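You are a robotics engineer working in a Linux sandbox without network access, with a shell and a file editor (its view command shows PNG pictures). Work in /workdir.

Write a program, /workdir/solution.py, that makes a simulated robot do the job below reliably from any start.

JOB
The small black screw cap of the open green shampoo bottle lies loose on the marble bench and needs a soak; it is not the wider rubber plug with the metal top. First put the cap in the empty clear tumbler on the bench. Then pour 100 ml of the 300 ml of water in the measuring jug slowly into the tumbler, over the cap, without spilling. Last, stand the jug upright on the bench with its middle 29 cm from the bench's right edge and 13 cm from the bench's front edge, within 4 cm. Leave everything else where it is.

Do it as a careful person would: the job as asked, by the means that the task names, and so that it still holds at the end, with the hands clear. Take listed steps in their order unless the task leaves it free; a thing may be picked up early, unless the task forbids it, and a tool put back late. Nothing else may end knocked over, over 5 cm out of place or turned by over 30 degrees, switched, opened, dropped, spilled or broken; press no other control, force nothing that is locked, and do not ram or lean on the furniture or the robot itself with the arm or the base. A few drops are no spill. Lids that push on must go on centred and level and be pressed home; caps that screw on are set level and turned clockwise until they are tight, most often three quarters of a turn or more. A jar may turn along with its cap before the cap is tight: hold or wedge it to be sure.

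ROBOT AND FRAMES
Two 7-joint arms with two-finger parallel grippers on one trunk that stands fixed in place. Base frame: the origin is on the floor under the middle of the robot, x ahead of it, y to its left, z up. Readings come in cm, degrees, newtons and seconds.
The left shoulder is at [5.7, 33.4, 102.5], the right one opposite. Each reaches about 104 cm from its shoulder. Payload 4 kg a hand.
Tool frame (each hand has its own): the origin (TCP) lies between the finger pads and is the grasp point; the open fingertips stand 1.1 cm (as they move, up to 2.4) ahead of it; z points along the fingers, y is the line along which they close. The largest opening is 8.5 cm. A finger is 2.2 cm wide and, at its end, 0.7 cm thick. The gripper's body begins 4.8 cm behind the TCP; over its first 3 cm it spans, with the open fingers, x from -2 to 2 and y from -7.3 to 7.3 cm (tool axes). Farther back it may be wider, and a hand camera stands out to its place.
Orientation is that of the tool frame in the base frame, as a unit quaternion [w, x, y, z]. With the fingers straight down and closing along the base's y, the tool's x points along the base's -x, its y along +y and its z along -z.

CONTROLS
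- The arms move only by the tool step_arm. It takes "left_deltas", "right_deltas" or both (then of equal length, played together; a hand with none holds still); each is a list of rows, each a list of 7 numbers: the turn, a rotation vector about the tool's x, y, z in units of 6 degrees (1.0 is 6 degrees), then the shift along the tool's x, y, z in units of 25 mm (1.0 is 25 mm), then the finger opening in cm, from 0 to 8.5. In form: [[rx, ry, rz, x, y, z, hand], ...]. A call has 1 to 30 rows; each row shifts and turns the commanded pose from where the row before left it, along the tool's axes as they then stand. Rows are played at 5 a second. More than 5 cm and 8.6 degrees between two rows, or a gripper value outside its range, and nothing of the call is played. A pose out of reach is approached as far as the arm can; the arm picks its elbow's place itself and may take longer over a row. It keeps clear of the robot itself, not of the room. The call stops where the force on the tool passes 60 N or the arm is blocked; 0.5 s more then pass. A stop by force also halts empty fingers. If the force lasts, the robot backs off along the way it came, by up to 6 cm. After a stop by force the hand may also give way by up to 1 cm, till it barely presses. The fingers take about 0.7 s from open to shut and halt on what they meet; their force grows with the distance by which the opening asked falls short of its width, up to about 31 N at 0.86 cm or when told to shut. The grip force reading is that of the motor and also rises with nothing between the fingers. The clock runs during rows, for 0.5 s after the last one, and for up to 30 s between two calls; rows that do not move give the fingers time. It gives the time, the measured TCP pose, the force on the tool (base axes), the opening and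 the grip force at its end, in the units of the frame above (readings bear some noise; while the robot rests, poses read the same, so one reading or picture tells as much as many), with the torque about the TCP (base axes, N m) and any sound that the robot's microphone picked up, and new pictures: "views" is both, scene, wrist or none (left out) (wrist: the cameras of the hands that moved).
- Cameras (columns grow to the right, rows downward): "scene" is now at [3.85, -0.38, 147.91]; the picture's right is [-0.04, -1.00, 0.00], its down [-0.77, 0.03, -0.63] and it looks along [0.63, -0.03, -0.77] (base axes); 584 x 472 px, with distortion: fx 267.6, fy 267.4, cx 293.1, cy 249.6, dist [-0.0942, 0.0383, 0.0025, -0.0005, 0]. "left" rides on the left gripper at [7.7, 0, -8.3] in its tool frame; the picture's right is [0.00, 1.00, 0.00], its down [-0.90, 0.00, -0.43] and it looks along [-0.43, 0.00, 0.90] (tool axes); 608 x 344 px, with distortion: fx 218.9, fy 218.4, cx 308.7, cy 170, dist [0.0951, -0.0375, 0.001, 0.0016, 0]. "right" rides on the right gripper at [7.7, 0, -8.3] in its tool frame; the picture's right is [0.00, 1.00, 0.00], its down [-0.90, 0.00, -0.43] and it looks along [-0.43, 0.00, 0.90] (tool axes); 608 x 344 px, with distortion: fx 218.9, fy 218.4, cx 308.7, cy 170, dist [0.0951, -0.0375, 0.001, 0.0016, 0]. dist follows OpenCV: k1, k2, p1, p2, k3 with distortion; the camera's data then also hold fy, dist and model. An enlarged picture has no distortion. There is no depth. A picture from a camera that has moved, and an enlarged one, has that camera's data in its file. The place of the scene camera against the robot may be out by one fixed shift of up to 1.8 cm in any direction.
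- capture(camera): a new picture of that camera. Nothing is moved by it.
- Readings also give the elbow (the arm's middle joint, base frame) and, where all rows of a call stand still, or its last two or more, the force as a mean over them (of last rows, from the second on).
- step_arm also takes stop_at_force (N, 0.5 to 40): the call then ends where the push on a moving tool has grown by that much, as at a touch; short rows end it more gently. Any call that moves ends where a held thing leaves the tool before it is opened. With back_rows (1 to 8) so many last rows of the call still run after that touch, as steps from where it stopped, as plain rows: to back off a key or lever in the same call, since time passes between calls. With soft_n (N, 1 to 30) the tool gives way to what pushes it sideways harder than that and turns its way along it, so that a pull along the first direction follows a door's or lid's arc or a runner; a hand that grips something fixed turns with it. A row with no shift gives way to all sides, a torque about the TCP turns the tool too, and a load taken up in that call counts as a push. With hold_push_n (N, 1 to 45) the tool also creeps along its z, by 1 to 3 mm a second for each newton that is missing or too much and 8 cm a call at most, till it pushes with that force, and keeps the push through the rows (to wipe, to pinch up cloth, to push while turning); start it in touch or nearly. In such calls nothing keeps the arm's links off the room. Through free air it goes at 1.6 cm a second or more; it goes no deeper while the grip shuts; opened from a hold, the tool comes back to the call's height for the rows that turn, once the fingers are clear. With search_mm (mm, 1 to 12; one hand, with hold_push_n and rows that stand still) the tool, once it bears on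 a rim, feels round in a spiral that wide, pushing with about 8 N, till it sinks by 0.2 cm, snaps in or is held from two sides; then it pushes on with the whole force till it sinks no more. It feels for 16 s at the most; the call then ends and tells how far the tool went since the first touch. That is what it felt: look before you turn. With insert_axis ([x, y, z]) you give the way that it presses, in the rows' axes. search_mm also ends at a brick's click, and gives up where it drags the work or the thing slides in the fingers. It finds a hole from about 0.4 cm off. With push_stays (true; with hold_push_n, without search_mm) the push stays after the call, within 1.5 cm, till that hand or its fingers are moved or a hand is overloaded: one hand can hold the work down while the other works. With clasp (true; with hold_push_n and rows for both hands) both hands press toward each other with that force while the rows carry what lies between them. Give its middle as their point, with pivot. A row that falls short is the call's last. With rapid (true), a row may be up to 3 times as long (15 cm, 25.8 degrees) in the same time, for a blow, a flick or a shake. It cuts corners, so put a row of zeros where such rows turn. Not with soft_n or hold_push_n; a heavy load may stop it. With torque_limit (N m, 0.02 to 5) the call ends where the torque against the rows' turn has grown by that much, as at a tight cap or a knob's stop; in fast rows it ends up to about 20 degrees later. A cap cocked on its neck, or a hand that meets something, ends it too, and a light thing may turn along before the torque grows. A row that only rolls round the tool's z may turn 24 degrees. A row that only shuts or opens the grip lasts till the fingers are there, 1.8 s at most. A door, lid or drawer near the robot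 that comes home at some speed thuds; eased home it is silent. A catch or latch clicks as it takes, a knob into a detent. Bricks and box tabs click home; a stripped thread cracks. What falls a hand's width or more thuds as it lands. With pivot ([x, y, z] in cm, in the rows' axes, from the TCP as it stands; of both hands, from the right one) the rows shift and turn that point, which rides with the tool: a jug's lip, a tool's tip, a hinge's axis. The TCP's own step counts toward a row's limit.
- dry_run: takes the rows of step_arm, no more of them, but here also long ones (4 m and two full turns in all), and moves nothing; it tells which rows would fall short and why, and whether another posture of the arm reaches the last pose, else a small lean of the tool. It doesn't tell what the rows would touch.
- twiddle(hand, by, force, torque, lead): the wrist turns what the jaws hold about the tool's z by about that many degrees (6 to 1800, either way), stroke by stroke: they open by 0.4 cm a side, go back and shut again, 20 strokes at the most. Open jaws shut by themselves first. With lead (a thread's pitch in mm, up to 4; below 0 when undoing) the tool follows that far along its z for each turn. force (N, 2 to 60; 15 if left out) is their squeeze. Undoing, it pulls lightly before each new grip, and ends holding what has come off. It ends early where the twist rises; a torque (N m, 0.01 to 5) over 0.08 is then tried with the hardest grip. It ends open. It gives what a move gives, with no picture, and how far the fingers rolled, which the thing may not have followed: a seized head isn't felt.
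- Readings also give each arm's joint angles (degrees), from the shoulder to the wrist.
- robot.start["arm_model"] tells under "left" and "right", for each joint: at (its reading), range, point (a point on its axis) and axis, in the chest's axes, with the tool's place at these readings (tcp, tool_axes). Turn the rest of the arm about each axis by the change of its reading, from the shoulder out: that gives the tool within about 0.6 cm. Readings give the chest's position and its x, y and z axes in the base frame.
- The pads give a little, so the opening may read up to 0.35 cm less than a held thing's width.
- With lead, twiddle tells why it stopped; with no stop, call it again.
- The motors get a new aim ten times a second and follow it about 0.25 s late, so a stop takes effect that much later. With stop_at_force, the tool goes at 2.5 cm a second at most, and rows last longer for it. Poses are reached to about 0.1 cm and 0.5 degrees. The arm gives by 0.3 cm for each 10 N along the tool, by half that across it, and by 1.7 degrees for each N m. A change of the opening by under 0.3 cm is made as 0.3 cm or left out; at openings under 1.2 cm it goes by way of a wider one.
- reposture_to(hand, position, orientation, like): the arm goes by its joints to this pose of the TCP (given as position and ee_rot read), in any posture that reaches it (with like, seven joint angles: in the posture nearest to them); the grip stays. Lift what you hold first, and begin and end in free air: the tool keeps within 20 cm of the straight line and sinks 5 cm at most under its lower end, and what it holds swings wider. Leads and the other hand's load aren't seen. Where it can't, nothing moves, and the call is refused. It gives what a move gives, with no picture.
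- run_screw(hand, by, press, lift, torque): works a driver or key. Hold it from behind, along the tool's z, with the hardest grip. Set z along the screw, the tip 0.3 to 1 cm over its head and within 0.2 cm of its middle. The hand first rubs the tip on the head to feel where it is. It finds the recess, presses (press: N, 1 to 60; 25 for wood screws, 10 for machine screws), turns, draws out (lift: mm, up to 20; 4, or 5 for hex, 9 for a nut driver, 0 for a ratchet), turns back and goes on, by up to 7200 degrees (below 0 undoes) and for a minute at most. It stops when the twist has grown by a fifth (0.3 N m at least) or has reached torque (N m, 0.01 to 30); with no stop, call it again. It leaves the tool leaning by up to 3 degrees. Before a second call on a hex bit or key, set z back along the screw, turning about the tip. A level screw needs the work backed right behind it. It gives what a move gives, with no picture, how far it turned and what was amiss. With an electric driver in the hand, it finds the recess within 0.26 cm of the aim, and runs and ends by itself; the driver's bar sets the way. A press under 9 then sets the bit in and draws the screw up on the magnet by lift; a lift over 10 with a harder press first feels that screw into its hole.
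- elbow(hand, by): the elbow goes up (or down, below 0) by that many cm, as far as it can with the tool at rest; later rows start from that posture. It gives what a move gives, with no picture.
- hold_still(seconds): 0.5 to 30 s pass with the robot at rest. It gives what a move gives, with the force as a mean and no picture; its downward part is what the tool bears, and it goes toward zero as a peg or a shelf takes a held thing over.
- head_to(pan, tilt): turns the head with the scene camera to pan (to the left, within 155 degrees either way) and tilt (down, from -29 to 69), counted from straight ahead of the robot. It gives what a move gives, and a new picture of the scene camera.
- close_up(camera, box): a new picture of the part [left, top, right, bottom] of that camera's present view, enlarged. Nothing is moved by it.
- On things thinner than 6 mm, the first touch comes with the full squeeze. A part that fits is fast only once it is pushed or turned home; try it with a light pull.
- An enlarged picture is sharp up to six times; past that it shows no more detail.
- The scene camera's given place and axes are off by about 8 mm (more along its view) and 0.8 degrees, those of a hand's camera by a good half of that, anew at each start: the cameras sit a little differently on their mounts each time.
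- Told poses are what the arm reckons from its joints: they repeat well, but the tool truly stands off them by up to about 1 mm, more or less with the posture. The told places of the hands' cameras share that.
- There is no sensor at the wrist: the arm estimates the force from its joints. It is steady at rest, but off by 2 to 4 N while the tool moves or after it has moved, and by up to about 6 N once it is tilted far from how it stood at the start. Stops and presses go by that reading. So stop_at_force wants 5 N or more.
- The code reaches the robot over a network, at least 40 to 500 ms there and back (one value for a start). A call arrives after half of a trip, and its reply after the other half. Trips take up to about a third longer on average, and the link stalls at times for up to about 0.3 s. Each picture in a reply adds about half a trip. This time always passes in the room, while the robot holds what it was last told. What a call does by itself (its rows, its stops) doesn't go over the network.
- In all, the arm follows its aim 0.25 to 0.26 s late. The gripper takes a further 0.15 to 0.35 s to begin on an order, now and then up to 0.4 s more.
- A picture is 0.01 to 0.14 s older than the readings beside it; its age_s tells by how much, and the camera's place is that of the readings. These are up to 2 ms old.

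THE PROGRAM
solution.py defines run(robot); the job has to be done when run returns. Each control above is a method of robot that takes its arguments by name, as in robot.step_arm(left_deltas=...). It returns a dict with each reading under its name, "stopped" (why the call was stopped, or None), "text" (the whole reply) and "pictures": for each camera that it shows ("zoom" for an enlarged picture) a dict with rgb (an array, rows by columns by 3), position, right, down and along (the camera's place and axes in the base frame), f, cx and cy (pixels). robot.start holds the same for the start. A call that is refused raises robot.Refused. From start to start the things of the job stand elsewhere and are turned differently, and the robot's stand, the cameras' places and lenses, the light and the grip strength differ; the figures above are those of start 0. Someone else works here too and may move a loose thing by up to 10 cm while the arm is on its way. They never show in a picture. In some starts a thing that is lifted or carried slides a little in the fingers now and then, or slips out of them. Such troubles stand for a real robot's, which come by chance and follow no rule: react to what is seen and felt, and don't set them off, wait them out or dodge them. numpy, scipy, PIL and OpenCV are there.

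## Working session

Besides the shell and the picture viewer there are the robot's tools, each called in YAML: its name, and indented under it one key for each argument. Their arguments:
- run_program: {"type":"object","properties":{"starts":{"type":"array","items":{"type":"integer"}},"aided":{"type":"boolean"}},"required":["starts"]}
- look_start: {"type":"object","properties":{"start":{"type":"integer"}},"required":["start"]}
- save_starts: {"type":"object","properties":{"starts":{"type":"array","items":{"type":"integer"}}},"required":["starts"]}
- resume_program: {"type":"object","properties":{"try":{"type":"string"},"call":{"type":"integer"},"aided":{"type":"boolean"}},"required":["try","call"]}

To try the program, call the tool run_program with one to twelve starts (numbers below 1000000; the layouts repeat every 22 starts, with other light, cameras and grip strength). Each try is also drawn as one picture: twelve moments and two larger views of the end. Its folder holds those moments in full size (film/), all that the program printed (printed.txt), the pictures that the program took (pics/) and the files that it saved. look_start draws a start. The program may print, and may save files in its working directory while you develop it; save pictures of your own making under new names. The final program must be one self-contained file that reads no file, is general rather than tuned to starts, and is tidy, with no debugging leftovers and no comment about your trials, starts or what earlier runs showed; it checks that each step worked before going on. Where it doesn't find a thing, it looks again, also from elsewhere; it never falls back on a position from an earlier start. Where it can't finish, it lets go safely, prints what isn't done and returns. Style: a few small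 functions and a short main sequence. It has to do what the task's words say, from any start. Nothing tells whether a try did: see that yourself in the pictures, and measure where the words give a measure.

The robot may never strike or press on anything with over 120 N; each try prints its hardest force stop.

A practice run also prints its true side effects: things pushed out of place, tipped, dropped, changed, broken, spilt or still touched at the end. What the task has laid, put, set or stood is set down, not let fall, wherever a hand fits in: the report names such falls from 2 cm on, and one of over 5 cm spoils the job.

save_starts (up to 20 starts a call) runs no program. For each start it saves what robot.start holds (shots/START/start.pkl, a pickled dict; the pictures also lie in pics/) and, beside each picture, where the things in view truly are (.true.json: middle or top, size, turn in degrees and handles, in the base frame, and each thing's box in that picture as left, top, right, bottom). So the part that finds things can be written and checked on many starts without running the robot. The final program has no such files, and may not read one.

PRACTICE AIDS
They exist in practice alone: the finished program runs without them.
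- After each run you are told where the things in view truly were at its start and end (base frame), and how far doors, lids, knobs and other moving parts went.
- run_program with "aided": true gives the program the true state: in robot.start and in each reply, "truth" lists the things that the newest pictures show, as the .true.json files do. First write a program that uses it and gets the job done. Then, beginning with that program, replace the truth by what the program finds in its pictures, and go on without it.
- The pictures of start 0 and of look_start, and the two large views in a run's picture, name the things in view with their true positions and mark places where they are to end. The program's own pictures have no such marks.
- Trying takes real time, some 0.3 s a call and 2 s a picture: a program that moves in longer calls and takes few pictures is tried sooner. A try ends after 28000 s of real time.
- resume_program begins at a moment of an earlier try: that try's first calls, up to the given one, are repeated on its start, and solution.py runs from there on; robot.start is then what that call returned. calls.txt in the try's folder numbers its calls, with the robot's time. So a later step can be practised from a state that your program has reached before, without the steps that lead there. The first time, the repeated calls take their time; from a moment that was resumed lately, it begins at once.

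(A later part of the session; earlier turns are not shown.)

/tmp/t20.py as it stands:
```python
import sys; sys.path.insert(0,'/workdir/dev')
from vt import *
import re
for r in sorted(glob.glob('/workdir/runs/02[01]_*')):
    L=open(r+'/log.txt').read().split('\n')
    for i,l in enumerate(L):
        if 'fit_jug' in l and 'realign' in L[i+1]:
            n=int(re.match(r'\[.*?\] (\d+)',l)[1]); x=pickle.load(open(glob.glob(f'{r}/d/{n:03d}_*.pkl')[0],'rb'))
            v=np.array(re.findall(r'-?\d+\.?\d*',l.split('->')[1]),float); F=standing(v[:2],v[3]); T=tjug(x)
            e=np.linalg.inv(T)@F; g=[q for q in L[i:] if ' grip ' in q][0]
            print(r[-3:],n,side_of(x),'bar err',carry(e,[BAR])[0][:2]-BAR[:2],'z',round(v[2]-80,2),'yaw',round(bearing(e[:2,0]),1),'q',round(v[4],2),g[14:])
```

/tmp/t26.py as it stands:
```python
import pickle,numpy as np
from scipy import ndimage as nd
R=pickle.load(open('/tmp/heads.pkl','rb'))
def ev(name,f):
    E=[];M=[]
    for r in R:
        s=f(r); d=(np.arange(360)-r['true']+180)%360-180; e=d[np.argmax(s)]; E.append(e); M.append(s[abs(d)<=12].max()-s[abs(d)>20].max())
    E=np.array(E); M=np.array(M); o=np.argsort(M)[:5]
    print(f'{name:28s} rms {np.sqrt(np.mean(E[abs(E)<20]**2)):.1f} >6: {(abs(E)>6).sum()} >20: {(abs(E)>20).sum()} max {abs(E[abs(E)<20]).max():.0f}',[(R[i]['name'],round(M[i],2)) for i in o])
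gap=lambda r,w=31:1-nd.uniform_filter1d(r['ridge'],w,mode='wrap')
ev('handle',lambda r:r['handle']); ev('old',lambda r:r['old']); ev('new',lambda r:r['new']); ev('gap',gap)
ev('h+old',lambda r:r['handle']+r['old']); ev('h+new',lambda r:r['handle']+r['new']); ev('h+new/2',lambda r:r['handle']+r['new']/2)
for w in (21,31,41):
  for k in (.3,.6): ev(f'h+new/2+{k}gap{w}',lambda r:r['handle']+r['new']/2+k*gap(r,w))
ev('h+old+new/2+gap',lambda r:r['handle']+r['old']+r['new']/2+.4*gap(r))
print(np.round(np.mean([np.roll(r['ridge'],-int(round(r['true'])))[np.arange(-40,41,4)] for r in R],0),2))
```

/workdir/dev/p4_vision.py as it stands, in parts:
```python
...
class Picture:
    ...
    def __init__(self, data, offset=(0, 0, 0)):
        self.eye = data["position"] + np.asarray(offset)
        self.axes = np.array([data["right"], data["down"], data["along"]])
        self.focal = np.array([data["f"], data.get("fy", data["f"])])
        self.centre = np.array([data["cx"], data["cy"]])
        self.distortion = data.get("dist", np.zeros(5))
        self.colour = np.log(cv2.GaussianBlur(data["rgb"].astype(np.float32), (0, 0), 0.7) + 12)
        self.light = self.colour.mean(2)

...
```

```bash
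cd /workdir; cat >> /tmp/t26.py <<'E'
print()
def g2(r,w): return -nd.uniform_filter1d(np.maximum(r['ridge'],np.tanh(-.3)),w,mode='wrap')
for w in (33,37):
  for a,k in ((.5,.8),(1,.8),(1,1),(.5,1)): ev(f'h+{a}new+{k}g{w}',lambda r:r['handle']+a*r['new']+k*g2(r,w))
E
python3 /tmp/t26.py | tail -8 | sed 's/np.float32//g'; python3 dev/liperr.py runs/022_start{177,178,180,181,182,183,184,187,191,193,196}; sed -i 's/02\[01\]_/022_/; s/and .realign. in L\[i+1\]/and "check_grip" not in L[i+1]/' /tmp/t20.py; python3 /tmp/t20.py
```

```text
h+0.5new+0.8g33              rms 1.9 >6: 0 >20: 0 max 6 [('128:jugz2', np.float64(0.08)), ('116:jugz2', np.float64(0.29)), ('172:97', np.float64(0.31)), ('182:133', np.float64(0.33)), ('166:95', np.float64(0.36))]
h+1new+0.8g33                rms 1.7 >6: 0 >20: 0 max 6 [('128:jugz2', np.float64(0.18)), ('177:30', np.float64(0.32)), ('172:97', np.float64(0.33)), ('177:7', np.float64(0.36)), ('163:97', np.float64(0.46))]
h+1new+1g33                  rms 1.7 >6: 0 >20: 0 max 6 [('128:jugz2', np.float64(0.17)), ('172:97', np.float64(0.4)), ('177:30', np.float64(0.46)), ('177:7', np.float64(0.49)), ('163:97', np.float64(0.55))]
h+0.5new+1g33                rms 1.8 >6: 0 >20: 0 max 4 [('128:jugz2', np.float64(0.08)), ('116:jugz2', np.float64(0.33)), ('182:133', np.float64(0.34)), ('172:97', np.float64(0.38)), ('166:95', np.float64(0.41))]
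h+0.5new+0.8g37              rms 1.9 >6: 0 >20: 0 max 6 [('128:jugz2', np.float64(0.11)), ('116:jugz2', np.float64(0.28)), ('166:95', np.float64(0.33)), ('172:97', np.float64(0.33)), ('130:jugz2', np.float64(0.34))]
h+1new+0.8g37                rms 1.7 >6: 0 >20: 0 max 6 [('128:jugz2', np.float64(0.2)), ('177:30', np.float64(0.34)), ('172:97', np.float64(0.35)), ('177:7', np.float64(0.38)), ('163:97', np.float64(0.41))]
h+1new+1g37                  rms 1.6 >6: 0 >20: 0 max 6 [('128:jugz2', np.float64(0.21)), ('172:97', np.float64(0.43)), ('177:30', np.float64(0.48)), ('163:97', np.float64(0.49)), ('177:7', np.float64(0.51))]
h+0.5new+1g37                rms 1.8 >6: 0 >20: 0 max 5 [('128:jugz2', np.float64(0.12)), ('116:jugz2', np.float64(0.32)), ('182:133', np.float64(0.37)), ('166:95', np.float64(0.38)), ('130:jugz2', np.float64(0.38))]
177 right hd 120 tilt 71 lip(ahead,left,up) [-0.02  0.17 11.31] lowest [-0.02  0.07 11.3 ] rot [-0.41 -0.61  1.91] bar [ 0.02 -0.43  0.14]
178 right hd 135 tilt 72 lip(ahead,left,up) [ 0.03  0.08 11.44] lowest [ 0.03 -0.02 11.43] rot [-0.01 -0.5  -0.51] bar [-0.05  0.01  0.19]
180 left hd 255 tilt 71 lip(ahead,left,up) [ 0.09 -0.3  11.5 ] lowest [ 0.09 -0.4  11.5 ] rot [-0.54 -0.21  5.26] bar [-0.05 -0.6   0.31]
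181 right hd 135 tilt 71 lip(ahead,left,up) [ 0.28  0.35 11.72] lowest [ 0.27  0.05 11.71] rot [ 0.08 -0.96  0.06] bar [0.17 0.06 0.16]
182 right hd 150 tilt 72 lip(ahead,left,up) [-0.07  0.67 11.56] lowest [-0.07  0.37 11.55] rot [0.41 0.3  0.07] bar [-0.01  0.41  0.33]
183 right hd 120 tilt 71 lip(ahead,left,up) [-0.46 -0.08 11.69] lowest [-0.45  0.02 11.69] rot [-0.41 -1.23  2.92] bar [-0.12 -0.55 -0.03]
184 left hd 255 tilt 72 lip(ahead,left,up) [-0.02 -0.13 11.34] lowest [-0.02 -0.02 11.34] rot [-0.07 -0.51  0.48] bar [ 0.04 -0.07  0.08]
187 left hd 255 tilt 71 lip(ahead,left,up) [ 0.04 -0.36 11.6 ] lowest [ 0.03 -0.16 11.6 ] rot [-0.56 -0.56 -0.85] bar [-0.05 -0.6   0.34]
191 left hd 90 tilt 72 lip(ahead,left,up) [ 0.32  0.8  11.64] lowest [ 0.33  0.6  11.64] rot [-0.94  0.35  2.76] bar [-0.01 -0.99  0.01]
193 right hd 120 tilt 72 lip(ahead,left,up) [-0.01  0.15 11.54] lowest [-0.01 -0.05 11.54] rot [-0.03 -0.7  -1.91] bar [ 0.01 -0.    0.11]
196 right hd 135 tilt 70 lip(ahead,left,up) [ 0.15  0.23 11.57] lowest [ 0.15  0.02 11.56] rot [-0.26 -1.54  1.87] bar [-0.02 -0.23 -0.01]
177 58 right bar err [-0.09 -0.07] z -0.02 yaw -0.0 q 0.66  60 grip right 0 1.22 [-1.2, -2.4, 1.1]
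178 38 right bar err [ 0.13 -0.23] z -0.15 yaw 1.0 q 0.75  40 grip right 0 1.24 [-1.3, 1.4, -0.5]
180 38 left bar err [-0.06  0.24] z 0.21 yaw -2.0 q 0.79  40 grip left 0 1.24 [2.6, 0.6, -0.8]
181 38 right bar err [-0.04  0.  ] z -0.01 yaw 0.0 q 0.78  40 grip right 0 1.2 [-1.1, -1.7, -2.7]
182 61 right bar err [0.05 0.14] z 0.03 yaw -0.0 q 0.79  63 grip right 0 1.28 [2.4, 2.0, 0.6]
182 87 right bar err [0.1  0.08] z 0.09 yaw 1.0 q 0.8  89 grip right 0 1.24 [2.8, 1.5, 0.5]
183 38 right bar err [0.17 0.02] z 0.09 yaw -1.0 q 0.73  40 grip right 0 1.23 [2.1, -1.1, 0.2]
184 60 right bar err [ 0.01 -0.01] z 0.13 yaw -0.0 q 0.75  62 grip right 0 1.2 [-3.0, -0.7, 0.0]
184 83 left bar err [0.   0.26] z 0.36 yaw -1.0 q 0.77  85 grip left 0 1.2 [2.7, 0.5, 2.0]
187 61 left bar err [-0.22  0.65] z -0.11 yaw -1.0 q 0.76  63 grip left 0 1.25 [-4.4, -0.6, -1.6]
187 108 left bar err [-0.15  0.61] z -0.16 yaw 0.0 q 0.78  110 grip left 0 1.29 [-1.7, -1.4, -2.3]
191 48 left bar err [0.1  0.05] z -0.12 yaw -0.0 q 0.68  50 grip left 0 1.15 [0.5, -1.4, -1.0]
193 42 right bar err [-0.03  0.08] z 0.21 yaw 1.0 q 0.77  44 grip right 0 1.25 [-0.3, -1.0, -3.1]
196 49 right bar err [-0.03  0.15] z 0.13 yaw -2.0 q 0.79  51 grip right 0 1.25 [-2.0, 3.5, 1.6]
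```

```bash
cd /workdir && cat build.sh && wc -l dev/p*.py dev/footer.py && cat dev/p1_geometry.py
```

```text
#!/bin/bash
cd /workdir/dev; cat p1_geometry.py p2_plan.py p4_vision.py p3_robot.py p5_job.py > ../solution.py
[ "$1" = final ] || cat footer.py >> ../solution.py
python3 -m py_compile ../solution.py && wc -l ../solution.py
  135 dev/p1_geometry.py
  271 dev/p2_plan.py
   97 dev/p3_robot.py
  203 dev/p4_vision.py
  324 dev/p5_job.py
   18 dev/plan_test.py
   17 dev/pourlib.py
   87 dev/footer.py
 1152 total
"""Put the shampoo cap in the tumbler, pour 100 ml over it, stand the jug at its place.

Lengths are in cm and angles in degrees. A pose is a 4 x 4 matrix in the base frame.
"""
from itertools import cycle, product
from types import SimpleNamespace as Record

import cv2
import numpy as np
from scipy import ndimage
from scipy.spatial import cKDTree
from scipy.spatial.transform import Rotation

# The job.
WANTED_ML = 100.0
FROM_RIGHT, FROM_FRONT = 29.0, 13.0

# The things. The jug's frame has its origin under its axis and x toward the spout.
BENCH_Z = 80.0
CAP_Z = BENCH_Z + 0.85
TUMBLER_R, TUMBLER_H, TUMBLER_FLOOR, ML_PER_CM = 3.85, 9.1, 1.1, 34.5
JUG_R, JUG_FOOT_R, JUG_H = 5.76, 4.8, 14.55
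JUG_MIDDLE = np.array([-1.2, 0.0, 0.0])
LIP = np.array([5.85, 0.0, 14.5])
BAR = np.array([-10.05, 0.0, 10.4])
HANDLE = np.array([(x, 0, 13.1) for x in np.arange(-6.2, -8.7, -0.6)] + [(-9.2, 0, 12.98), (-9.66, 0, 12.66), (-9.98, 0, 12.2)]
                  + [(-10.05, 0, z) for z in np.arange(11.6, 4.2, -0.6)])
SCALE_HEIGHTS = (1.7, 3.07, 4.37, 5.65, 6.87, 8.0, 9.15, 10.27, 11.3, 12.3)
SCALE_BEARINGS = (117.5, 201.0)

# Pouring: no water runs at DRY_TILT, and some still follows while the jug is tipped back.
DRY_TILT, LAST_TILT, ML_PER_DEGREE, AFTERFLOW_ML = 54.0, 78.0, 17.5, 7.0

# Balls (x, y, z, radius) that cover a hand, in its tool frame.
FINGER_BALLS = [(0, y, z, 1.2) for y in (-2.2, 2.2) for z in (1.2, -0.8)]
HAND_BALLS = np.array(
    FINGER_BALLS
    + [(0, side * y, z, 2.1) for side in (-1, 1) for y, z in ((3.1, -3.6), (4.9, -7.2))]
    + [(0, 0, z, 4.2) for z in (-9, -13, -17, -21, -26)]
    + [(-3.9, 0, -10.8, 3.0), (8.3, 0, -10.4, 2.4), (5.8, -2.6, -15.6, 3.0), (5.8, 2.6, -15.6, 3.0)])
SIDES = {"left": 1, "right": -1}
UP = np.array([0.0, 0.0, 1.0])


class Trouble(Exception):
    """A step did not work out."""


# ---------------------------------------------------------------- geometry

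def shift(offset):
    pose = np.tile(np.eye(4), (*np.shape(offset)[:-1], 1, 1))
    pose[..., :3, 3] = offset
    return pose


def spin(axes, angles):
    rotation = Rotation.from_euler(axes, angles, degrees=True).as_matrix()
    pose = np.tile(np.eye(4), (*rotation.shape[:-2], 1, 1))
    pose[..., :3, :3] = rotation
    return pose


def tool_pose(position, heading, dip):
    """The fingers point along heading, dip below level, with the camera on top."""
    return shift(position) @ spin("z", heading) @ spin("y", dip + 90) @ spin("z", 180)


def standing(place, heading=0.0):
    return shift([place[0], place[1], BENCH_Z]) @ spin("z", heading)


def upright(pose):
    return standing(pose[:2, 3], bearing(pose[:2, 0]))


def raised(pose, height):
    return shift(height * UP) @ pose


def backed(pose, distance):
    return pose @ shift(-distance * UP)


def carry(pose, points):
    """Points given in the frame of each pose, in the base frame."""
    return np.asarray(points) @ np.swapaxes(pose[..., :3, :3], -1, -2) + pose[..., None, :3, 3]


def bearing(vector):
    return np.degrees(np.arctan2(vector[1], vector[0]))


def ring(radius, height, count=72):
    angles = np.linspace(0, 2 * np.pi, count, endpoint=False)
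    return np.column_stack([radius * np.cos(angles), radius * np.sin(angles), np.full(count, height)])


def turn_between(first, second):
    """The rotation vector, in the first pose's axes, that leads to the second."""
    relative = np.swapaxes(first[..., :3, :3], -1, -2) @ second[..., :3, :3]
    return Rotation.from_matrix(relative).as_rotvec(degrees=True)


def blend(first, second, part):
    pose = first + part * (second - first)
    turn = Rotation.from_rotvec(part * turn_between(first, second), degrees=True)
    pose[..., :3, :3] = first[..., :3, :3] @ turn.as_matrix()
    return pose


def gap(first, second):
    return np.linalg.norm(first[..., :3, 3] - second[..., :3, 3], axis=-1)


def jug_shell(count=12):
    """Points on the jug's foot, wall and handle, in its frame."""
    wall = [ring(np.interp(z, (0, JUG_H), (JUG_FOOT_R, JUG_R)), z, count) for z in np.linspace(0, JUG_H, 6)]
    handle = [(BAR[0] - 0.5, 0, z) for z in (4, 7, 10, 13)] + [(-8, 0, 13.6)]
    return np.vstack([*wall, ring(2.0, 0, 4), handle])


def tumbler_shell(place):
    return carry(standing(place), np.vstack([ring(TUMBLER_R, z, 24) for z in np.linspace(1, TUMBLER_H, 7)]))


def lip_pose(tumbler, heading, tilt, lift=3.0):
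    """The jug's pose on its way from upright beside the tumbler to pouring into it."""
    tilts = (0, 30, 45, 55, 62, 70, 80)
    ahead = np.interp(tilt, tilts, (-7.0, -2.8, -1.0, 0.0, 0.0, 0.0, 0.0))
    height = np.interp(tilt, tilts, (17.5, 15.2, 13.8, 13.0, 12.2, 11.5, 11.0))
    height += (lift - 3) * max(0, 1 - tilt / 55)
    return standing(tumbler, heading) @ shift([ahead, 0, height]) @ spin("y", tilt) @ shift(-LIP)
```

```bash
cd /workdir && cat dev/p2_plan.py
```

```text
# ---------------------------------------------------------------- planning

class Arm:
    """The kinematics of one arm, for many postures at once."""

    def __init__(self, start, side):
        model = start["arm_model"][side]
        axes, origin = np.array(start["chest axes"]), np.array(start["chest position"])
        self.side = side
        self.reference = np.array(model["at"])
        self.low, self.high = np.array(model["range"]).T
        self.points = model["point"] @ axes + origin
        self.axes = model["axis"] @ axes
        self.tool = shift(model["tcp"] @ axes + origin)
        self.tool[:3, :3] = Rotation.from_matrix((model["tool_axes"] @ axes).T).as_matrix()
        self.shoulder = self.points[1]
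        self.parked = self.posture(40 * SIDES[side], 5, 82, 93)

    def posture(self, heading, shoulder, elbow, wrist, swivel=0.0, twist=0.0):
        return np.array([-SIDES[self.side] * heading, shoulder, swivel, elbow, twist, wrist, -twist])

    def forward(self, joints):
        """The tool poses, and a point on each joint with its axis."""
        frame, points, axes = np.tile(np.eye(4), (len(joints), 1, 1)), [], []
        for point, axis, angles in zip(self.points, self.axes, (joints - self.reference).T):
            rotation = frame[:, :3, :3]
            points.append(rotation @ point + frame[:, :3, 3])
            axes.append(rotation @ axis)
            rotation[:] = rotation @ Rotation.from_rotvec(np.outer(angles, axis), degrees=True).as_matrix()
            frame[:, :3, 3] = points[-1] - rotation @ point
        return frame @ self.tool, np.stack(points, 1), np.stack(axes, 1)

    def reach(self, joints, targets, steps):
        """Go toward the targets by least joint motion, as the controller does."""
        for _ in range(steps):
            tool, points, axes = self.forward(joints)
            turn = tool[:, :3, :3] @ np.radians(turn_between(tool, targets))[..., None]
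            error = np.hstack([targets[:, :3, 3] - tool[:, :3, 3], 30 * turn[..., 0]])
            jacobian = np.concatenate([np.cross(axes, tool[:, None, :3, 3] - points), 30 * axes], 2)
            normal = np.swapaxes(jacobian, 1, 2) @ jacobian + 4 * np.eye(6)
            step = np.degrees(jacobian @ np.linalg.solve(normal, error[..., None]))[..., 0]
            joints = joints + step / np.maximum(1, np.abs(step).max(1, keepdims=True) / 20)
        return joints, np.linalg.norm(error, axis=1)

    def balls(self, joints):
        """The centres and radii of balls that cover the hand and the arm."""
        tool, points, _ = self.forward(joints)
        links = [points[:, a] + part * (points[:, a + 2] - points[:, a])
                 for a, parts in ((1, (0.5, 0.7, 0.85)), (3, np.linspace(0, 1, 6))) for part in parts]
        centres = np.concatenate([carry(tool, HAND_BALLS[:, :3]), np.stack(links, 1)], 1)
        return centres, np.r_[HAND_BALLS[:, 3], np.full(len(links), 5.5)]

    def clearance(self, joints, obstacles):
        """The least room between the arm and the obstacles, the bench, the trunk and the walls."""
        centres, radii = self.balls(joints)
        x, y, z = np.moveaxis(centres, -1, 0)
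        inward = -SIDES[self.side] * y
        rooms = [obstacles.query(centres, distance_upper_bound=12)[0],
                 np.where(radii > 1.5, z - BENCH_Z, np.inf),
                 74 - np.abs(y),
                 np.maximum(x - 14, -inward - 14),
                 np.maximum(x - 42, 24 - inward)]
        return (np.min(rooms, 0) - radii).min(1)

    def strain(self, joints):
        """A cost that grows near the joints' ends, a straight elbow and a straight wrist."""
        margin = np.minimum(joints - self.low, self.high - joints).min(1)
        return (np.maximum(0, 22 - margin) ** 2 / 20 + np.where(margin < 7, np.inf, 0)
                + np.maximum(0, 30 - joints[:, 3]) ** 2 / 20 + np.maximum(0, 18 - np.abs(joints[:, 5])) / 2)


def crowding(room):
    return np.where(room < 0.7, np.inf, 3 * np.maximum(0, 3.5 - room) ** 2)


def begin(arm, options, obstacles, wrist, twists=(0,)):
    """Plans that start at each option's pose, in postures that the arm can swing to from rest."""
    plans = []
    for option, swivel, twist in product(options, (-35, 0, 35), twists):
        heading = bearing(backed(option["pose"], 31)[:3, 3] - arm.shoulder)
        seed = arm.posture(heading, 40, 80, wrist, swivel, twist)
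        plans.append(Record(**{"cost": 0.0, **option}, arm=arm, joints=seed))
    targets = np.array([plan.pose for plan in plans])
    joints, error = arm.reach(np.array([plan.joints for plan in plans]), targets, 30)
    room = np.min([arm.clearance(joints + part * (arm.parked - joints), obstacles)
                   for part in np.linspace(0, 0.9, 10)], 0)
    for plan, posture, cost in zip(plans, joints, crowding(room) + np.where(error > 0.1, np.inf, 0)):
        plan.joints = plan.first = posture
        plan.cost += cost + 0.01 * np.abs(posture - arm.parked).sum()
    return [plan for plan in plans if np.isfinite(plan.cost)]


def extend(plans, route, obstacles, options=({},), load_obstacles=None, keep=40):
    """Continue each plan by each option along route(plan), and return the cheapest that work."""
    plans = [Record(**{**vars(plan), **option, "cost": plan.cost + option.get("cost", 0)})
             for plan in sorted(plans, key=lambda plan: plan.cost)[:keep] for option in options]
    if not plans:
        return []
    arm, joints = plans[0].arm, np.array([plan.joints for plan in plans])
    stations = np.array([[plan.pose, *route(plan)] for plan in plans]).swapaxes(0, 1)
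    worst, travel = np.zeros(len(plans)), np.zeros(len(plans))
    for first, second in zip(stations, stations[1:]):
        count = int(max(gap(first, second).max() / 3, np.abs(turn_between(first, second)).max() / 9)) + 1
        for part in np.arange(1, count + 1) / count:
            live = np.isfinite(worst)
            if not live.any():
                return []
            target = blend(first[live], second[live], part)
            reached, error = arm.reach(joints[live], target, 3)
            room = arm.clearance(reached, obstacles)
            if load_obstacles:
                load = target @ np.linalg.inv([plan.grip for plan in plans])[live]
                room = np.minimum(room, load_obstacles.query(
                    carry(load, jug_shell()), distance_upper_bound=6)[0].min(1) - 0.3)
            cost = arm.strain(reached) + crowding(room) + np.where(error > 0.3, np.inf, 0)
            worst[live] = np.maximum(worst[live], cost)
            travel[live] += np.abs(reached - joints[live]).sum(1)
            joints[live] = reached
    for plan, posture, pose, cost in zip(plans, joints, stations[-1], worst + 0.01 * travel):
        plan.joints, plan.pose, plan.cost = posture, pose, plan.cost + cost
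    return [plan for plan in plans if np.isfinite(plan.cost)]


def cheapest(plans):
    return min(plans, key=lambda plan: plan.cost, default=None)


def obstacles_of(view, tumbler=True, jug=True):
    clouds = [view.clutter]
    if tumbler:
        clouds.append(tumbler_shell(view.tumbler))
    if jug:
        clouds.append(carry(view.jug, jug_shell(24)))
    return cKDTree(np.vstack(clouds))


def cap_pose(place, heading, dip, roll):
    """The fingertips take the cap by its upper half."""
    return backed(tool_pose([*place, BENCH_Z + 1.55], heading, dip) @ spin("z", roll), 1.7)


def drop_pose(tumbler, heading, dip):
    """The fingers are as deep in the tumbler as their links allow."""
    return backed(tool_pose([*tumbler, BENCH_Z + TUMBLER_H + 0.75], heading, dip), -2.0)


def level(pose, height):
    return raised(pose, BENCH_Z + height - pose[2, 3])


def plan_drops(plans, view):
    """Ways to take the held cap over the tumbler and down into it."""
    options = [dict(turn=turn, dip=dip, cost=(90 - dip) / 4)
               for turn, dip in product((-50, -25, 0, 25, 50), (86, 78, 70, 62))]

    def inside(plan):
        return drop_pose(view.tumbler, bearing(view.tumbler - plan.arm.shoulder[:2]) + plan.turn, plan.dip)

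    plans = extend(plans, lambda plan: [level(plan.pose, 17), level(inside(plan), 17)],
                   obstacles_of(view), options, keep=12)
    return extend(plans, lambda plan: [inside(plan)], obstacles_of(view, tumbler=False))


def plan_cap(arm, view):
    options = []
    for turn, dip, roll in product((-50, -25, 0, 25, 50), (86, 78, 70, 60), (-60, -30, 0, 30, 60, 90)):
        style = (bearing(view.cap - arm.shoulder[:2]) + turn, dip, roll)
        grasp = cap_pose(view.cap, *style)
        if abs(grasp[2, 1]) < 0.2:
            options.append(dict(pose=level(grasp, 22), grasp=grasp, style=style,
                                cost=30 * abs(grasp[2, 1]) + (90 - dip) / 8))
    everything = obstacles_of(view)
    plans = extend(begin(arm, options, everything, 70), lambda plan: [plan.grasp], everything, keep=400)
    return plan_drops(plans, view)


def plan_grasps(arm, view, slants):
    """Ways to put one finger through the handle, from either side."""
    options = []
    for hand, dip, slant in product((-1, 1), (3, 14, 25, 36), slants):
        grip = tool_pose(BAR, hand * (90 - slant), dip)
        options.append(dict(grip=grip, pose=level(backed(view.jug @ grip, 7), 28),
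                            cost=dip / 3 + abs(slant) / 2))
    everything = obstacles_of(view)
    plans = begin(arm, options, everything, -55, (-55, 55))
    plans = extend(plans, lambda plan: [backed(view.jug @ plan.grip, 7)], everything, keep=200)
    return extend(plans, lambda plan: [view.jug @ plan.grip], obstacles_of(view, jug=False))


def crossing(plan, first, second, height):
    """The tool's way when the jug goes from one pose to another with its foot at that height."""
    return [level(first, height) @ plan.grip, level(second, height) @ plan.grip, second @ plan.grip]


def lifts():
    return [dict(lift=height, cost=height / 2) for height in (3, 7.5, 12)]


def hidden(plan, view, tilt):
    """A cost for the arm or the tilted jug standing between the head and the tumbler's near wall."""
    centres, radii = plan.arm.balls(plan.joints[None])
    jug = carry(lip_pose(view.tumbler, plan.heading, tilt), jug_shell())
    centres, radii = np.vstack([centres[0], jug]) - view.eye, np.r_[radii, np.zeros(len(jug))]
    sights = carry(standing(view.tumbler), np.vstack([ring(3.4, z, 8) for z in (1.5, 4)])) - view.eye
    sights /= np.linalg.norm(sights, axis=1, keepdims=True)
    room = (np.linalg.norm(np.cross(sights[:, None], centres), axis=2) - radii).min()
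    return np.inf if room < 0.8 else max(0, 3 - room) ** 2


def plan_pours(plans, view):
    """Ways to bring the jug beside the tumbler and to tip it there, in the head's view."""
    others, clutter = obstacles_of(view, jug=False), obstacles_of(view, tumbler=False, jug=False)
    options = [dict(lift, heading=heading) for heading in range(75, 290, 15) for lift in lifts()]

    def tipped(plan, tilt):
        return lip_pose(view.tumbler, plan.heading, tilt, plan.lift)

    plans = extend(plans, lambda plan: crossing(plan, view.jug, tipped(plan, 0), plan.lift), others, options, others, 6)
    for plan in plans:
        plan.upright = plan.joints, plan.pose
        plan.cost += 40 * view.failed_pours.count((plan.arm.side, plan.heading))
    for tilts in ((30, 45, DRY_TILT), (65,), (76,)):
        plans = extend(plans, lambda plan: [tipped(plan, tilt) @ plan.grip for tilt in tilts],
                       others, load_obstacles=clutter, keep=200)
        for plan in plans:
            plan.cost += hidden(plan, view, tilts[-1])
        plans = [plan for plan in plans if np.isfinite(plan.cost)]
    for plan in plans:
        plan.joints, plan.pose = plan.upright
    return plans


def plan_placings(plans, view, places, keep=6):
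    """Ways to stand the held jug at one of the places and to draw the hand back."""
    others = obstacles_of(view, jug=False)
    options = [dict(place=place, drop=lift["lift"], cost=lift["cost"]) for place in places for lift in lifts()]
    plans = extend(plans, lambda plan: crossing(plan, plan.pose @ np.linalg.inv(plan.grip), plan.place, plan.drop),
                   others, options, others, keep)
    return extend(plans, lambda plan: [backed(plan.pose, 7), level(backed(plan.pose, 7), 28)], others, keep=400)


def goal_poses(view):
    return [standing(view.goal, heading) @ shift(-JUG_MIDDLE) for heading in range(0, 360, 20)]


def plan_job(arms, view, pouring):
    """The best way to do all that is left for the jug with a single grasp."""
    found = []
    for arm in arms:
        plans = plan_grasps(arm, view, (0,))
        found += plan_placings(plan_pours(plans, view) if pouring else plans, view, goal_poses(view))
    return cheapest(found)


def plan_turning(arms, view, pouring):
    """A way to stand the jug elsewhere with its handle to one side; its cost includes the job from there."""
    spots = [(view.front + ahead, view.right + along) for ahead in (10, 15, 20) for along in range(18, 90, 6)]
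    places = [standing(spot, heading) for spot in spots for heading in (70, 100, 260, 290)
              if np.linalg.norm(spot - view.goal) > 8 and np.linalg.norm(spot - view.tumbler) > 15]
    plans = [plan for arm in arms for plan in plan_placings(plan_grasps(arm, view, (0, -15, 15)), view, places, 3)]
    tried = []
    while plans and len(tried) < 10:
        plan = cheapest(plans)
        rest = plan_job(arms, Record(**{**vars(view), "jug": plan.place}), pouring)
        plan.cost += rest.cost if rest else 200
        tried.append(plan)
        plans = [other for other in plans
                 if gap(other.place, plan.place) > 9 or abs(turn_between(other.place, plan.place)[2]) > 1]
    return cheapest(tried)
```

```bash
cd /workdir && cat dev/p4_vision.py
```

```text
# ---------------------------------------------------------------- vision

class Picture:
    """A picture that is read at points of the base frame; offset corrects the camera's place."""

    def __init__(self, data, offset=(0, 0, 0)):
        self.eye = data["position"] + np.asarray(offset)
        self.axes = np.array([data["right"], data["down"], data["along"]])
        self.focal = np.array([data["f"], data.get("fy", data["f"])])
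        self.centre = np.array([data["cx"], data["cy"]])
        self.distortion = data.get("dist", np.zeros(5))
        self.colour = np.log(cv2.GaussianBlur(data["rgb"].astype(np.float32), (0, 0), 0.7) + 12)
        self.light = self.colour.mean(2)

    def pixels(self, points):
        x, y, depth = np.moveaxis((points - self.eye) @ self.axes.T, -1, 0)
        x, y = np.clip(np.array([x, y]) / np.maximum(depth, 0.01), -1.7, 1.7)
        k1, k2, p1, p2, _ = self.distortion
        square = x * x + y * y
        scale = 1 + k1 * square + k2 * square ** 2 + 2 * p1 * y + 2 * p2 * x
        return np.stack([x * scale + p2 * square, y * scale + p1 * square], -1) * self.focal + self.centre

    def at(self, points, layer=None):
        """The layer's values where the points appear; not a number outside the picture."""
        layer = self.light if layer is None else layer
        return ndimage.map_coordinates(layer, np.moveaxis(self.pixels(points), -1, 0)[::-1], order=1, cval=np.nan)

    def across(self, curve, *distances, layer=None):
        """Values beside a curve, at these distances across the line of sight."""
        normal = np.cross(np.gradient(curve, axis=-2), curve - self.eye)
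        normal /= np.linalg.norm(normal, axis=-1, keepdims=True)
        return [self.at(curve + distance * normal, layer) for distance in distances]


def stitch(tiles):
    """One picture from enlarged pictures that share a camera's place and axes."""
    focal = tiles[0]["f"]
    corners = [(np.array(corner) - (tile["cx"], tile["cy"])) * focal / tile["f"]
               for tile in tiles for corner in ((0, 0), tile["rgb"].shape[1::-1])]
    centre, (width, height) = -np.min(corners, 0), np.ptp(corners, axis=0).astype(int)
    whole = np.zeros((height, width, 3), np.uint8)
    for tile in tiles:
        scale = focal / tile["f"]
        placing = np.c_[scale * np.eye(2), centre - scale * np.array([tile["cx"], tile["cy"]])]
        cv2.warpAffine(tile["rgb"], placing, (width, height), whole, borderMode=cv2.BORDER_TRANSPARENT)
    return {**tiles[0], "rgb": whole, "cx": centre[0], "cy": centre[1]}


def search(score, start, spans, step):
    """The parameters with the best score on a grid around start, which is refined twice."""
    best, spans = np.array(start, float), np.array(spans, float)
    step = np.broadcast_to(step, spans.shape)
    for _ in range(3):
        axes = [np.arange(-round(span / size), round(span / size) + 1) * size for span, size in zip(spans, step)]
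        grid = best + np.stack(np.meshgrid(*axes), -1).reshape(-1, len(best))
        scores = np.concatenate([score(part) for part in np.array_split(grid, len(grid) // 4000 + 1)])
        best, spans, step = grid[np.argmax(scores)], np.minimum(spans, step), step / 3
    return best, scores.max()


def evolve(score, spread):
    """The parameters with the best score, from samples that gather round the best ones of each round."""
    random = np.random.default_rng(0)
    samples = random.normal(0, spread, (2000, len(spread)))
    for _ in range(10):
        best = samples[np.argsort(-score(samples))[:40]]
        samples = random.multivariate_normal(best.mean(0), np.cov(best.T), 1200)
    return best[0], score(best[:1])[0]


def locate(picture, score, place, spans, step=0.4):
    return search(lambda places: score(picture, places), place, spans, step)


def support(contrast, enough):
    """How much of a curve shows the contrast, up to 1."""
    return np.nan_to_num(np.tanh(np.maximum(contrast / enough, -0.3))).mean(-1)


def pad_offset(picture, tool, opening):
    """The error of a hand camera's place in the tool frame, from where the finger pads appear."""
    inner, outer, tip = opening / 2, opening / 2 + 0.7, 2.4 - 0.1 * (opening / 2 - 0.6) ** 2
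    outline = [(1.1, outer, tip - 1.2), (1.1, outer, tip), (1.1, inner, tip), (-1.1, inner, tip),
               (-1.1, inner, tip - 3.7)]
    top = [(1.1, inner, tip), (1.1, inner, tip - 3.7), (1.1, outer, tip - 3.7)]
    edges = np.array([np.linspace(a, b, 8)[1:-1] * (1, side, 1)
                      for side in (1, -1) for line in (outline, top) for a, b in zip(line, line[1:])])

    def score(offsets):
        left, right = picture.across(carry(tool, edges - offsets[:, None, None]), -0.08, 0.08)
        return support(np.abs(left - right), 0.5).mean(-1)

    return search(score, (0, 0, 0), (1.2, 1.2, 1.2), 0.1)


def tumbler_score(picture, places):
    left, middle, right = picture.across(places[:, None] + ring(TUMBLER_R, TUMBLER_H, 48), -0.35, 0, 0.35)
    return support(np.minimum(left, right) - middle, 0.3)


def rim_score(picture, places):
    left, middle, right = picture.across(places[:, None] + ring(JUG_R, JUG_H, 60), -0.3, 0, 0.3)
    return support(middle - np.maximum(left, right), 0.1)


def bar_score(picture, curves, radius):
    """A smooth bar with an edge on either side."""
    outer, inner = radius + 0.12, radius - 0.12
    values = np.array(picture.across(curves, -outer, -inner, outer, inner))
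    edges = np.abs(ndimage.uniform_filter1d(np.nan_to_num(values[::2] - values[1::2]), 3))
    roughness = np.abs(np.gradient(values[1::2], axis=-1))
    return support(edges - roughness, 0.12).mean(0)


def scale_score(picture, poses):
    """The red marks of the two scales, short and long by turns, seen near their ends."""
    ends = [(start + inside, start + outside, height) for start in SCALE_BEARINGS
            for height, length in zip(SCALE_HEIGHTS, cycle((10, 18.5)))
            for inside, outside in ((2, -2), (length - 2, length + 2))]
    inside, outside, heights = np.array(ends).T
    wall = np.c_[JUG_FOOT_R + 0.059 * heights, 0 * heights, heights][:, None]
    red = picture.colour[..., 0] - picture.colour[..., 1]
    on, beyond, under, over = (picture.at(carry(poses, carry(spin("z", angles), wall + step * UP)[:, 0]), red)
                               for angles, step in ((inside, 0), (outside, 0), (inside, -0.5), (inside, 0.5)))
    beside = (under + over) / 2
    return support(on - beside, 0.12) + support(on - np.maximum(beside, beyond), 0.12)


def jug_score(picture, poses):
    rim, handle = carry(poses, ring(JUG_R + 0.06, JUG_H, 90)[8:-7]), carry(poses, HANDLE)
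    return (bar_score(picture, rim, 0.17) + bar_score(picture, handle, 0.6) + scale_score(picture, poses)) / 3


def fit_jug(picture, guess, spread):
    """The jug's best pose near the guess, shifted and turned about its handle, and how well it fits."""
    def poses(changes):
        moves = shift(BAR + changes[..., :3]) @ spin("xyz", changes[..., 3:]) @ shift(-BAR)
        return guess @ moves

    def score(changes):
        return jug_score(picture, poses(changes)) - 0.004 * ((changes / spread) ** 2).sum(1)

    change, quality = evolve(score, spread)
    return poses(change), quality


def cap_score(picture, places):
    """A small black spot with the bright bench all round it."""
    sight = places - picture.eye
    sideways = np.cross(sight, picture.axes[1])
    axes = np.stack([sideways, np.cross(sight, sideways)], 1)
    circle = ring(1, 0, 12)[:, :2] @ (axes / np.linalg.norm(axes, axis=2, keepdims=True))
    core, inner, edge, near, far = (picture.at(places[:, None] + radius * circle)
                                    for radius in (0.25, 0.7, 1.0, 1.4, 1.85))
    black = np.maximum(core, inner).max(1, keepdims=True)
    dimmest_around = np.sort(np.maximum(near, far), 1)[:, :4]
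    return 0.8 * support(dimmest_around - black, 0.6) + 0.2 * support(near - edge, 1.5)


def find_edge(picture, ends, across, span):
    """Where a straight edge of the bench, bright on its inner side, crosses the middle of ends."""
    line, lean = np.linspace(*ends, 40), np.linspace(-1, 1, 40)

    def score(guesses):
        points = line + (guesses[:, :1] + guesses[:, 1:] * lean)[..., None] * across
        return support(picture.at(points + 0.3 * across) - picture.at(points - 0.3 * across), 0.5)

    (along, _), quality = search(score, (0, 0), (span, 1), 0.2)
    if quality < 0.12:
        raise Trouble("an edge of the bench is not seen")
    return line.mean(0) @ across + along


def find_clutter(picture, view):
    """Points that may belong to the dark or coloured things on the bench, judged by their outlines."""
    strip = np.linspace((view.front + 3, view.right + 5, BENCH_Z), (view.front + 15, view.right + 100, BENCH_Z), 99)
    tint = picture.colour - [np.nanmedian(picture.at(strip, layer)) for layer in np.moveaxis(picture.colour, 2, 0)]
    red, green, blue = np.moveaxis(tint, 2, 0)
    anything = (tint.mean(2) < -0.8) | (np.ptp(tint, axis=2) > 0.35)
    bottle = anything & (green - np.maximum(red, blue) > 0.05)
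    tub = (red - green > 0.35) & (green - blue > 0.1)
    cells = np.array(list(product(np.arange(view.front + 1, view.front + 45), np.arange(view.right + 1, 66))))
    for place, radius in ((view.jug[:2, 3], JUG_R + 1), (view.tumbler, TUMBLER_R + 1), (view.cap, 2.7)):
        cells = cells[np.linalg.norm(cells - place, axis=1) > radius]
    points = []
    for mask, tallest, overhang in ((anything, 3.5, 0), (bottle, 5.5, 1), (tub, 11.5, 3)):
        mask = ndimage.binary_opening(ndimage.binary_closing(mask, np.ones((3, 3))), np.ones((5, 5)))
        feet = cells[picture.at(np.insert(cells, 2, BENCH_Z + 1.2, 1), mask.astype(float)) > 0.3]
        columns = cells[cKDTree(feet).query(cells)[0] <= overhang]
        points += [np.insert(columns, 2, BENCH_Z + height, 1) for height in np.arange(0.5, tallest + 0.1)]
    return np.vstack(points)


def water_volume(picture, foot):
    """The ml in the tumbler, from the darker, bluer band over the water line; None if no line shows."""
    heights = np.arange(TUMBLER_FLOOR, 7, 0.02)
    turns = spin("z", bearing(picture.eye - foot) + np.arange(-54, 55, 2))
    wall = foot + carry(turns, np.c_[3.2 + 0.045 * heights, 0 * heights, heights])
    values = picture.at(wall, picture.colour @ (-3, 1, 1))
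    steps = np.nan_to_num(np.median(17.5 * ndimage.gaussian_filter1d(values, 7, order=1), 0))
    return ML_PER_CM * (heights[np.argmax(steps)] - TUMBLER_FLOOR) if steps.max() > 0.12 else None
```

```bash
cd /workdir && cat dev/p3_robot.py
```

```text
# ---------------------------------------------------------------- the robot

class Bot:
    """The robot with its latest readings."""

    def __init__(self, robot):
        self.robot, self.state = robot, dict(robot.start)
        self.arms = {side: Arm(robot.start, side) for side in SIDES}
        self.opening = dict.fromkeys(SIDES, 8.5)
        self.head = None
        self.head_offset = np.zeros(3)
        self.hand_offsets = {side: (np.zeros(3), 0.0) for side in SIDES}

    def call(self, control, **arguments):
        try:
            reply = getattr(self.robot, control)(**arguments)
        except self.robot.Refused as refusal:
            raise Trouble(f"{control} was refused: {refusal}") from None
        self.state.update(reply)
        return reply

    def pose(self, side):
        pose = shift(self.state[f"{side}_position"])
        pose[:3, :3] = Rotation.from_quat(np.roll(self.state[f"{side}_ee_rot"], -1)).as_matrix()
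        return pose

    def follow(self, side, poses, **options):
        """Play one row for each pose. Returns why the arm stopped early, if it did."""
        rows = [[*turn_between(a, b) / 6, *(np.linalg.inv(a) @ b)[:3, 3] / 2.5, self.opening[side]]
                for a, b in zip([self.pose(side), *poses], poses)]
        for first in range(0, len(rows), 30):
            deltas = {f"{side}_deltas": np.array(rows[first:first + 30]).tolist()}
            stopped = self.call("step_arm", **deltas, **options)["stopped"]
            if stopped:
                return stopped
        return None

    def move(self, side, *stations, speed=15.0, **options):
        """Go through the stations, easing in and out, and make sure of arriving."""
        poses = []
        for a, b in zip([self.pose(side), *stations], stations):
            length = max(gap(a, b), np.linalg.norm(turn_between(a, b)) / 2.2)
            count = int(7.9 * length / speed) + 1
            poses += [blend(a, b, (1 - np.cos(np.pi * step / count)) / 2) for step in range(1, count + 1)]
        stopped = self.follow(side, poses, **options)
        reached = self.pose(side)
        if stopped or gap(reached, stations[-1]) > 0.8 or np.linalg.norm(turn_between(reached, stations[-1])) > 3:
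            raise Trouble(f"the {side} hand did not arrive: {stopped or 'it fell short'}")

    def swing(self, side, joints):
        """Take an empty hand through free air to the posture."""
        pose = self.arms[side].forward(joints[None])[0][0]
        orientation = np.roll(Rotation.from_matrix(pose[:3, :3]).as_quat(), 1)
        reply = self.call("reposture_to", hand=side, position=pose[:3, 3].tolist(),
                          orientation=orientation.tolist(), like=joints.tolist())
        if reply["stopped"]:
            raise Trouble(f"the {side} arm was stopped: {reply['stopped']}")

    def park(self, side):
        if np.abs(self.state[f"{side}_joint angles"] - self.arms[side].parked).max() > 8:
            self.swing(side, self.arms[side].parked)

    def grip(self, side, opening):
        """Drive the fingers and return the width at which they end."""
        self.opening[side] = opening
        self.call("step_arm", **{f"{side}_deltas": [[0, 0, 0, 0, 0, 0, opening]]})
        return self.state[f"{side}_opening"]

    def here(self, side, **details):
        """A plan that starts from the arm's present posture."""
        joints = np.array(self.state[f"{side}_joint angles"])
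        return Record(arm=self.arms[side], joints=joints, pose=self.pose(side), cost=0.0, **details)

    def zoom(self, place, size):
        """The data of the head camera's enlarged picture of a place, size cm high."""
        rows, columns = self.head.light.shape
        middle = self.head.pixels(place - self.head_offset)
        half = self.head.focal * size / 2 / np.linalg.norm(place - self.head.eye) * (columns / rows, 1)
        box = np.clip([middle - half, middle + half], 0, (columns, rows)).round().astype(int)
        return self.call("close_up", camera="scene", box=box.ravel().tolist())["pictures"]["zoom"]

    def head_picture(self, place, size):
        return Picture(self.zoom(np.array(place), size), self.head_offset)

    def panorama(self):
        """The whole bench, put together from three enlarged pictures."""
        self.head = Picture(self.call("head_to", pan=0, tilt=42)["pictures"]["scene"])
        return Picture(stitch([self.zoom(np.array([78, y, BENCH_Z]), 46) for y in (42, 0, -42)]), self.head_offset)

    def hand_picture(self, side):
        data, tool = self.call("capture", camera=side)["pictures"][side], self.pose(side)
        if self.opening[side] > 3:
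            fit = pad_offset(Picture(data), tool, self.state[f"{side}_opening"])
            self.hand_offsets[side] = max(fit, self.hand_offsets[side], key=lambda pair: pair[1])
        return Picture(data, tool[:3, :3] @ self.hand_offsets[side][0])
```

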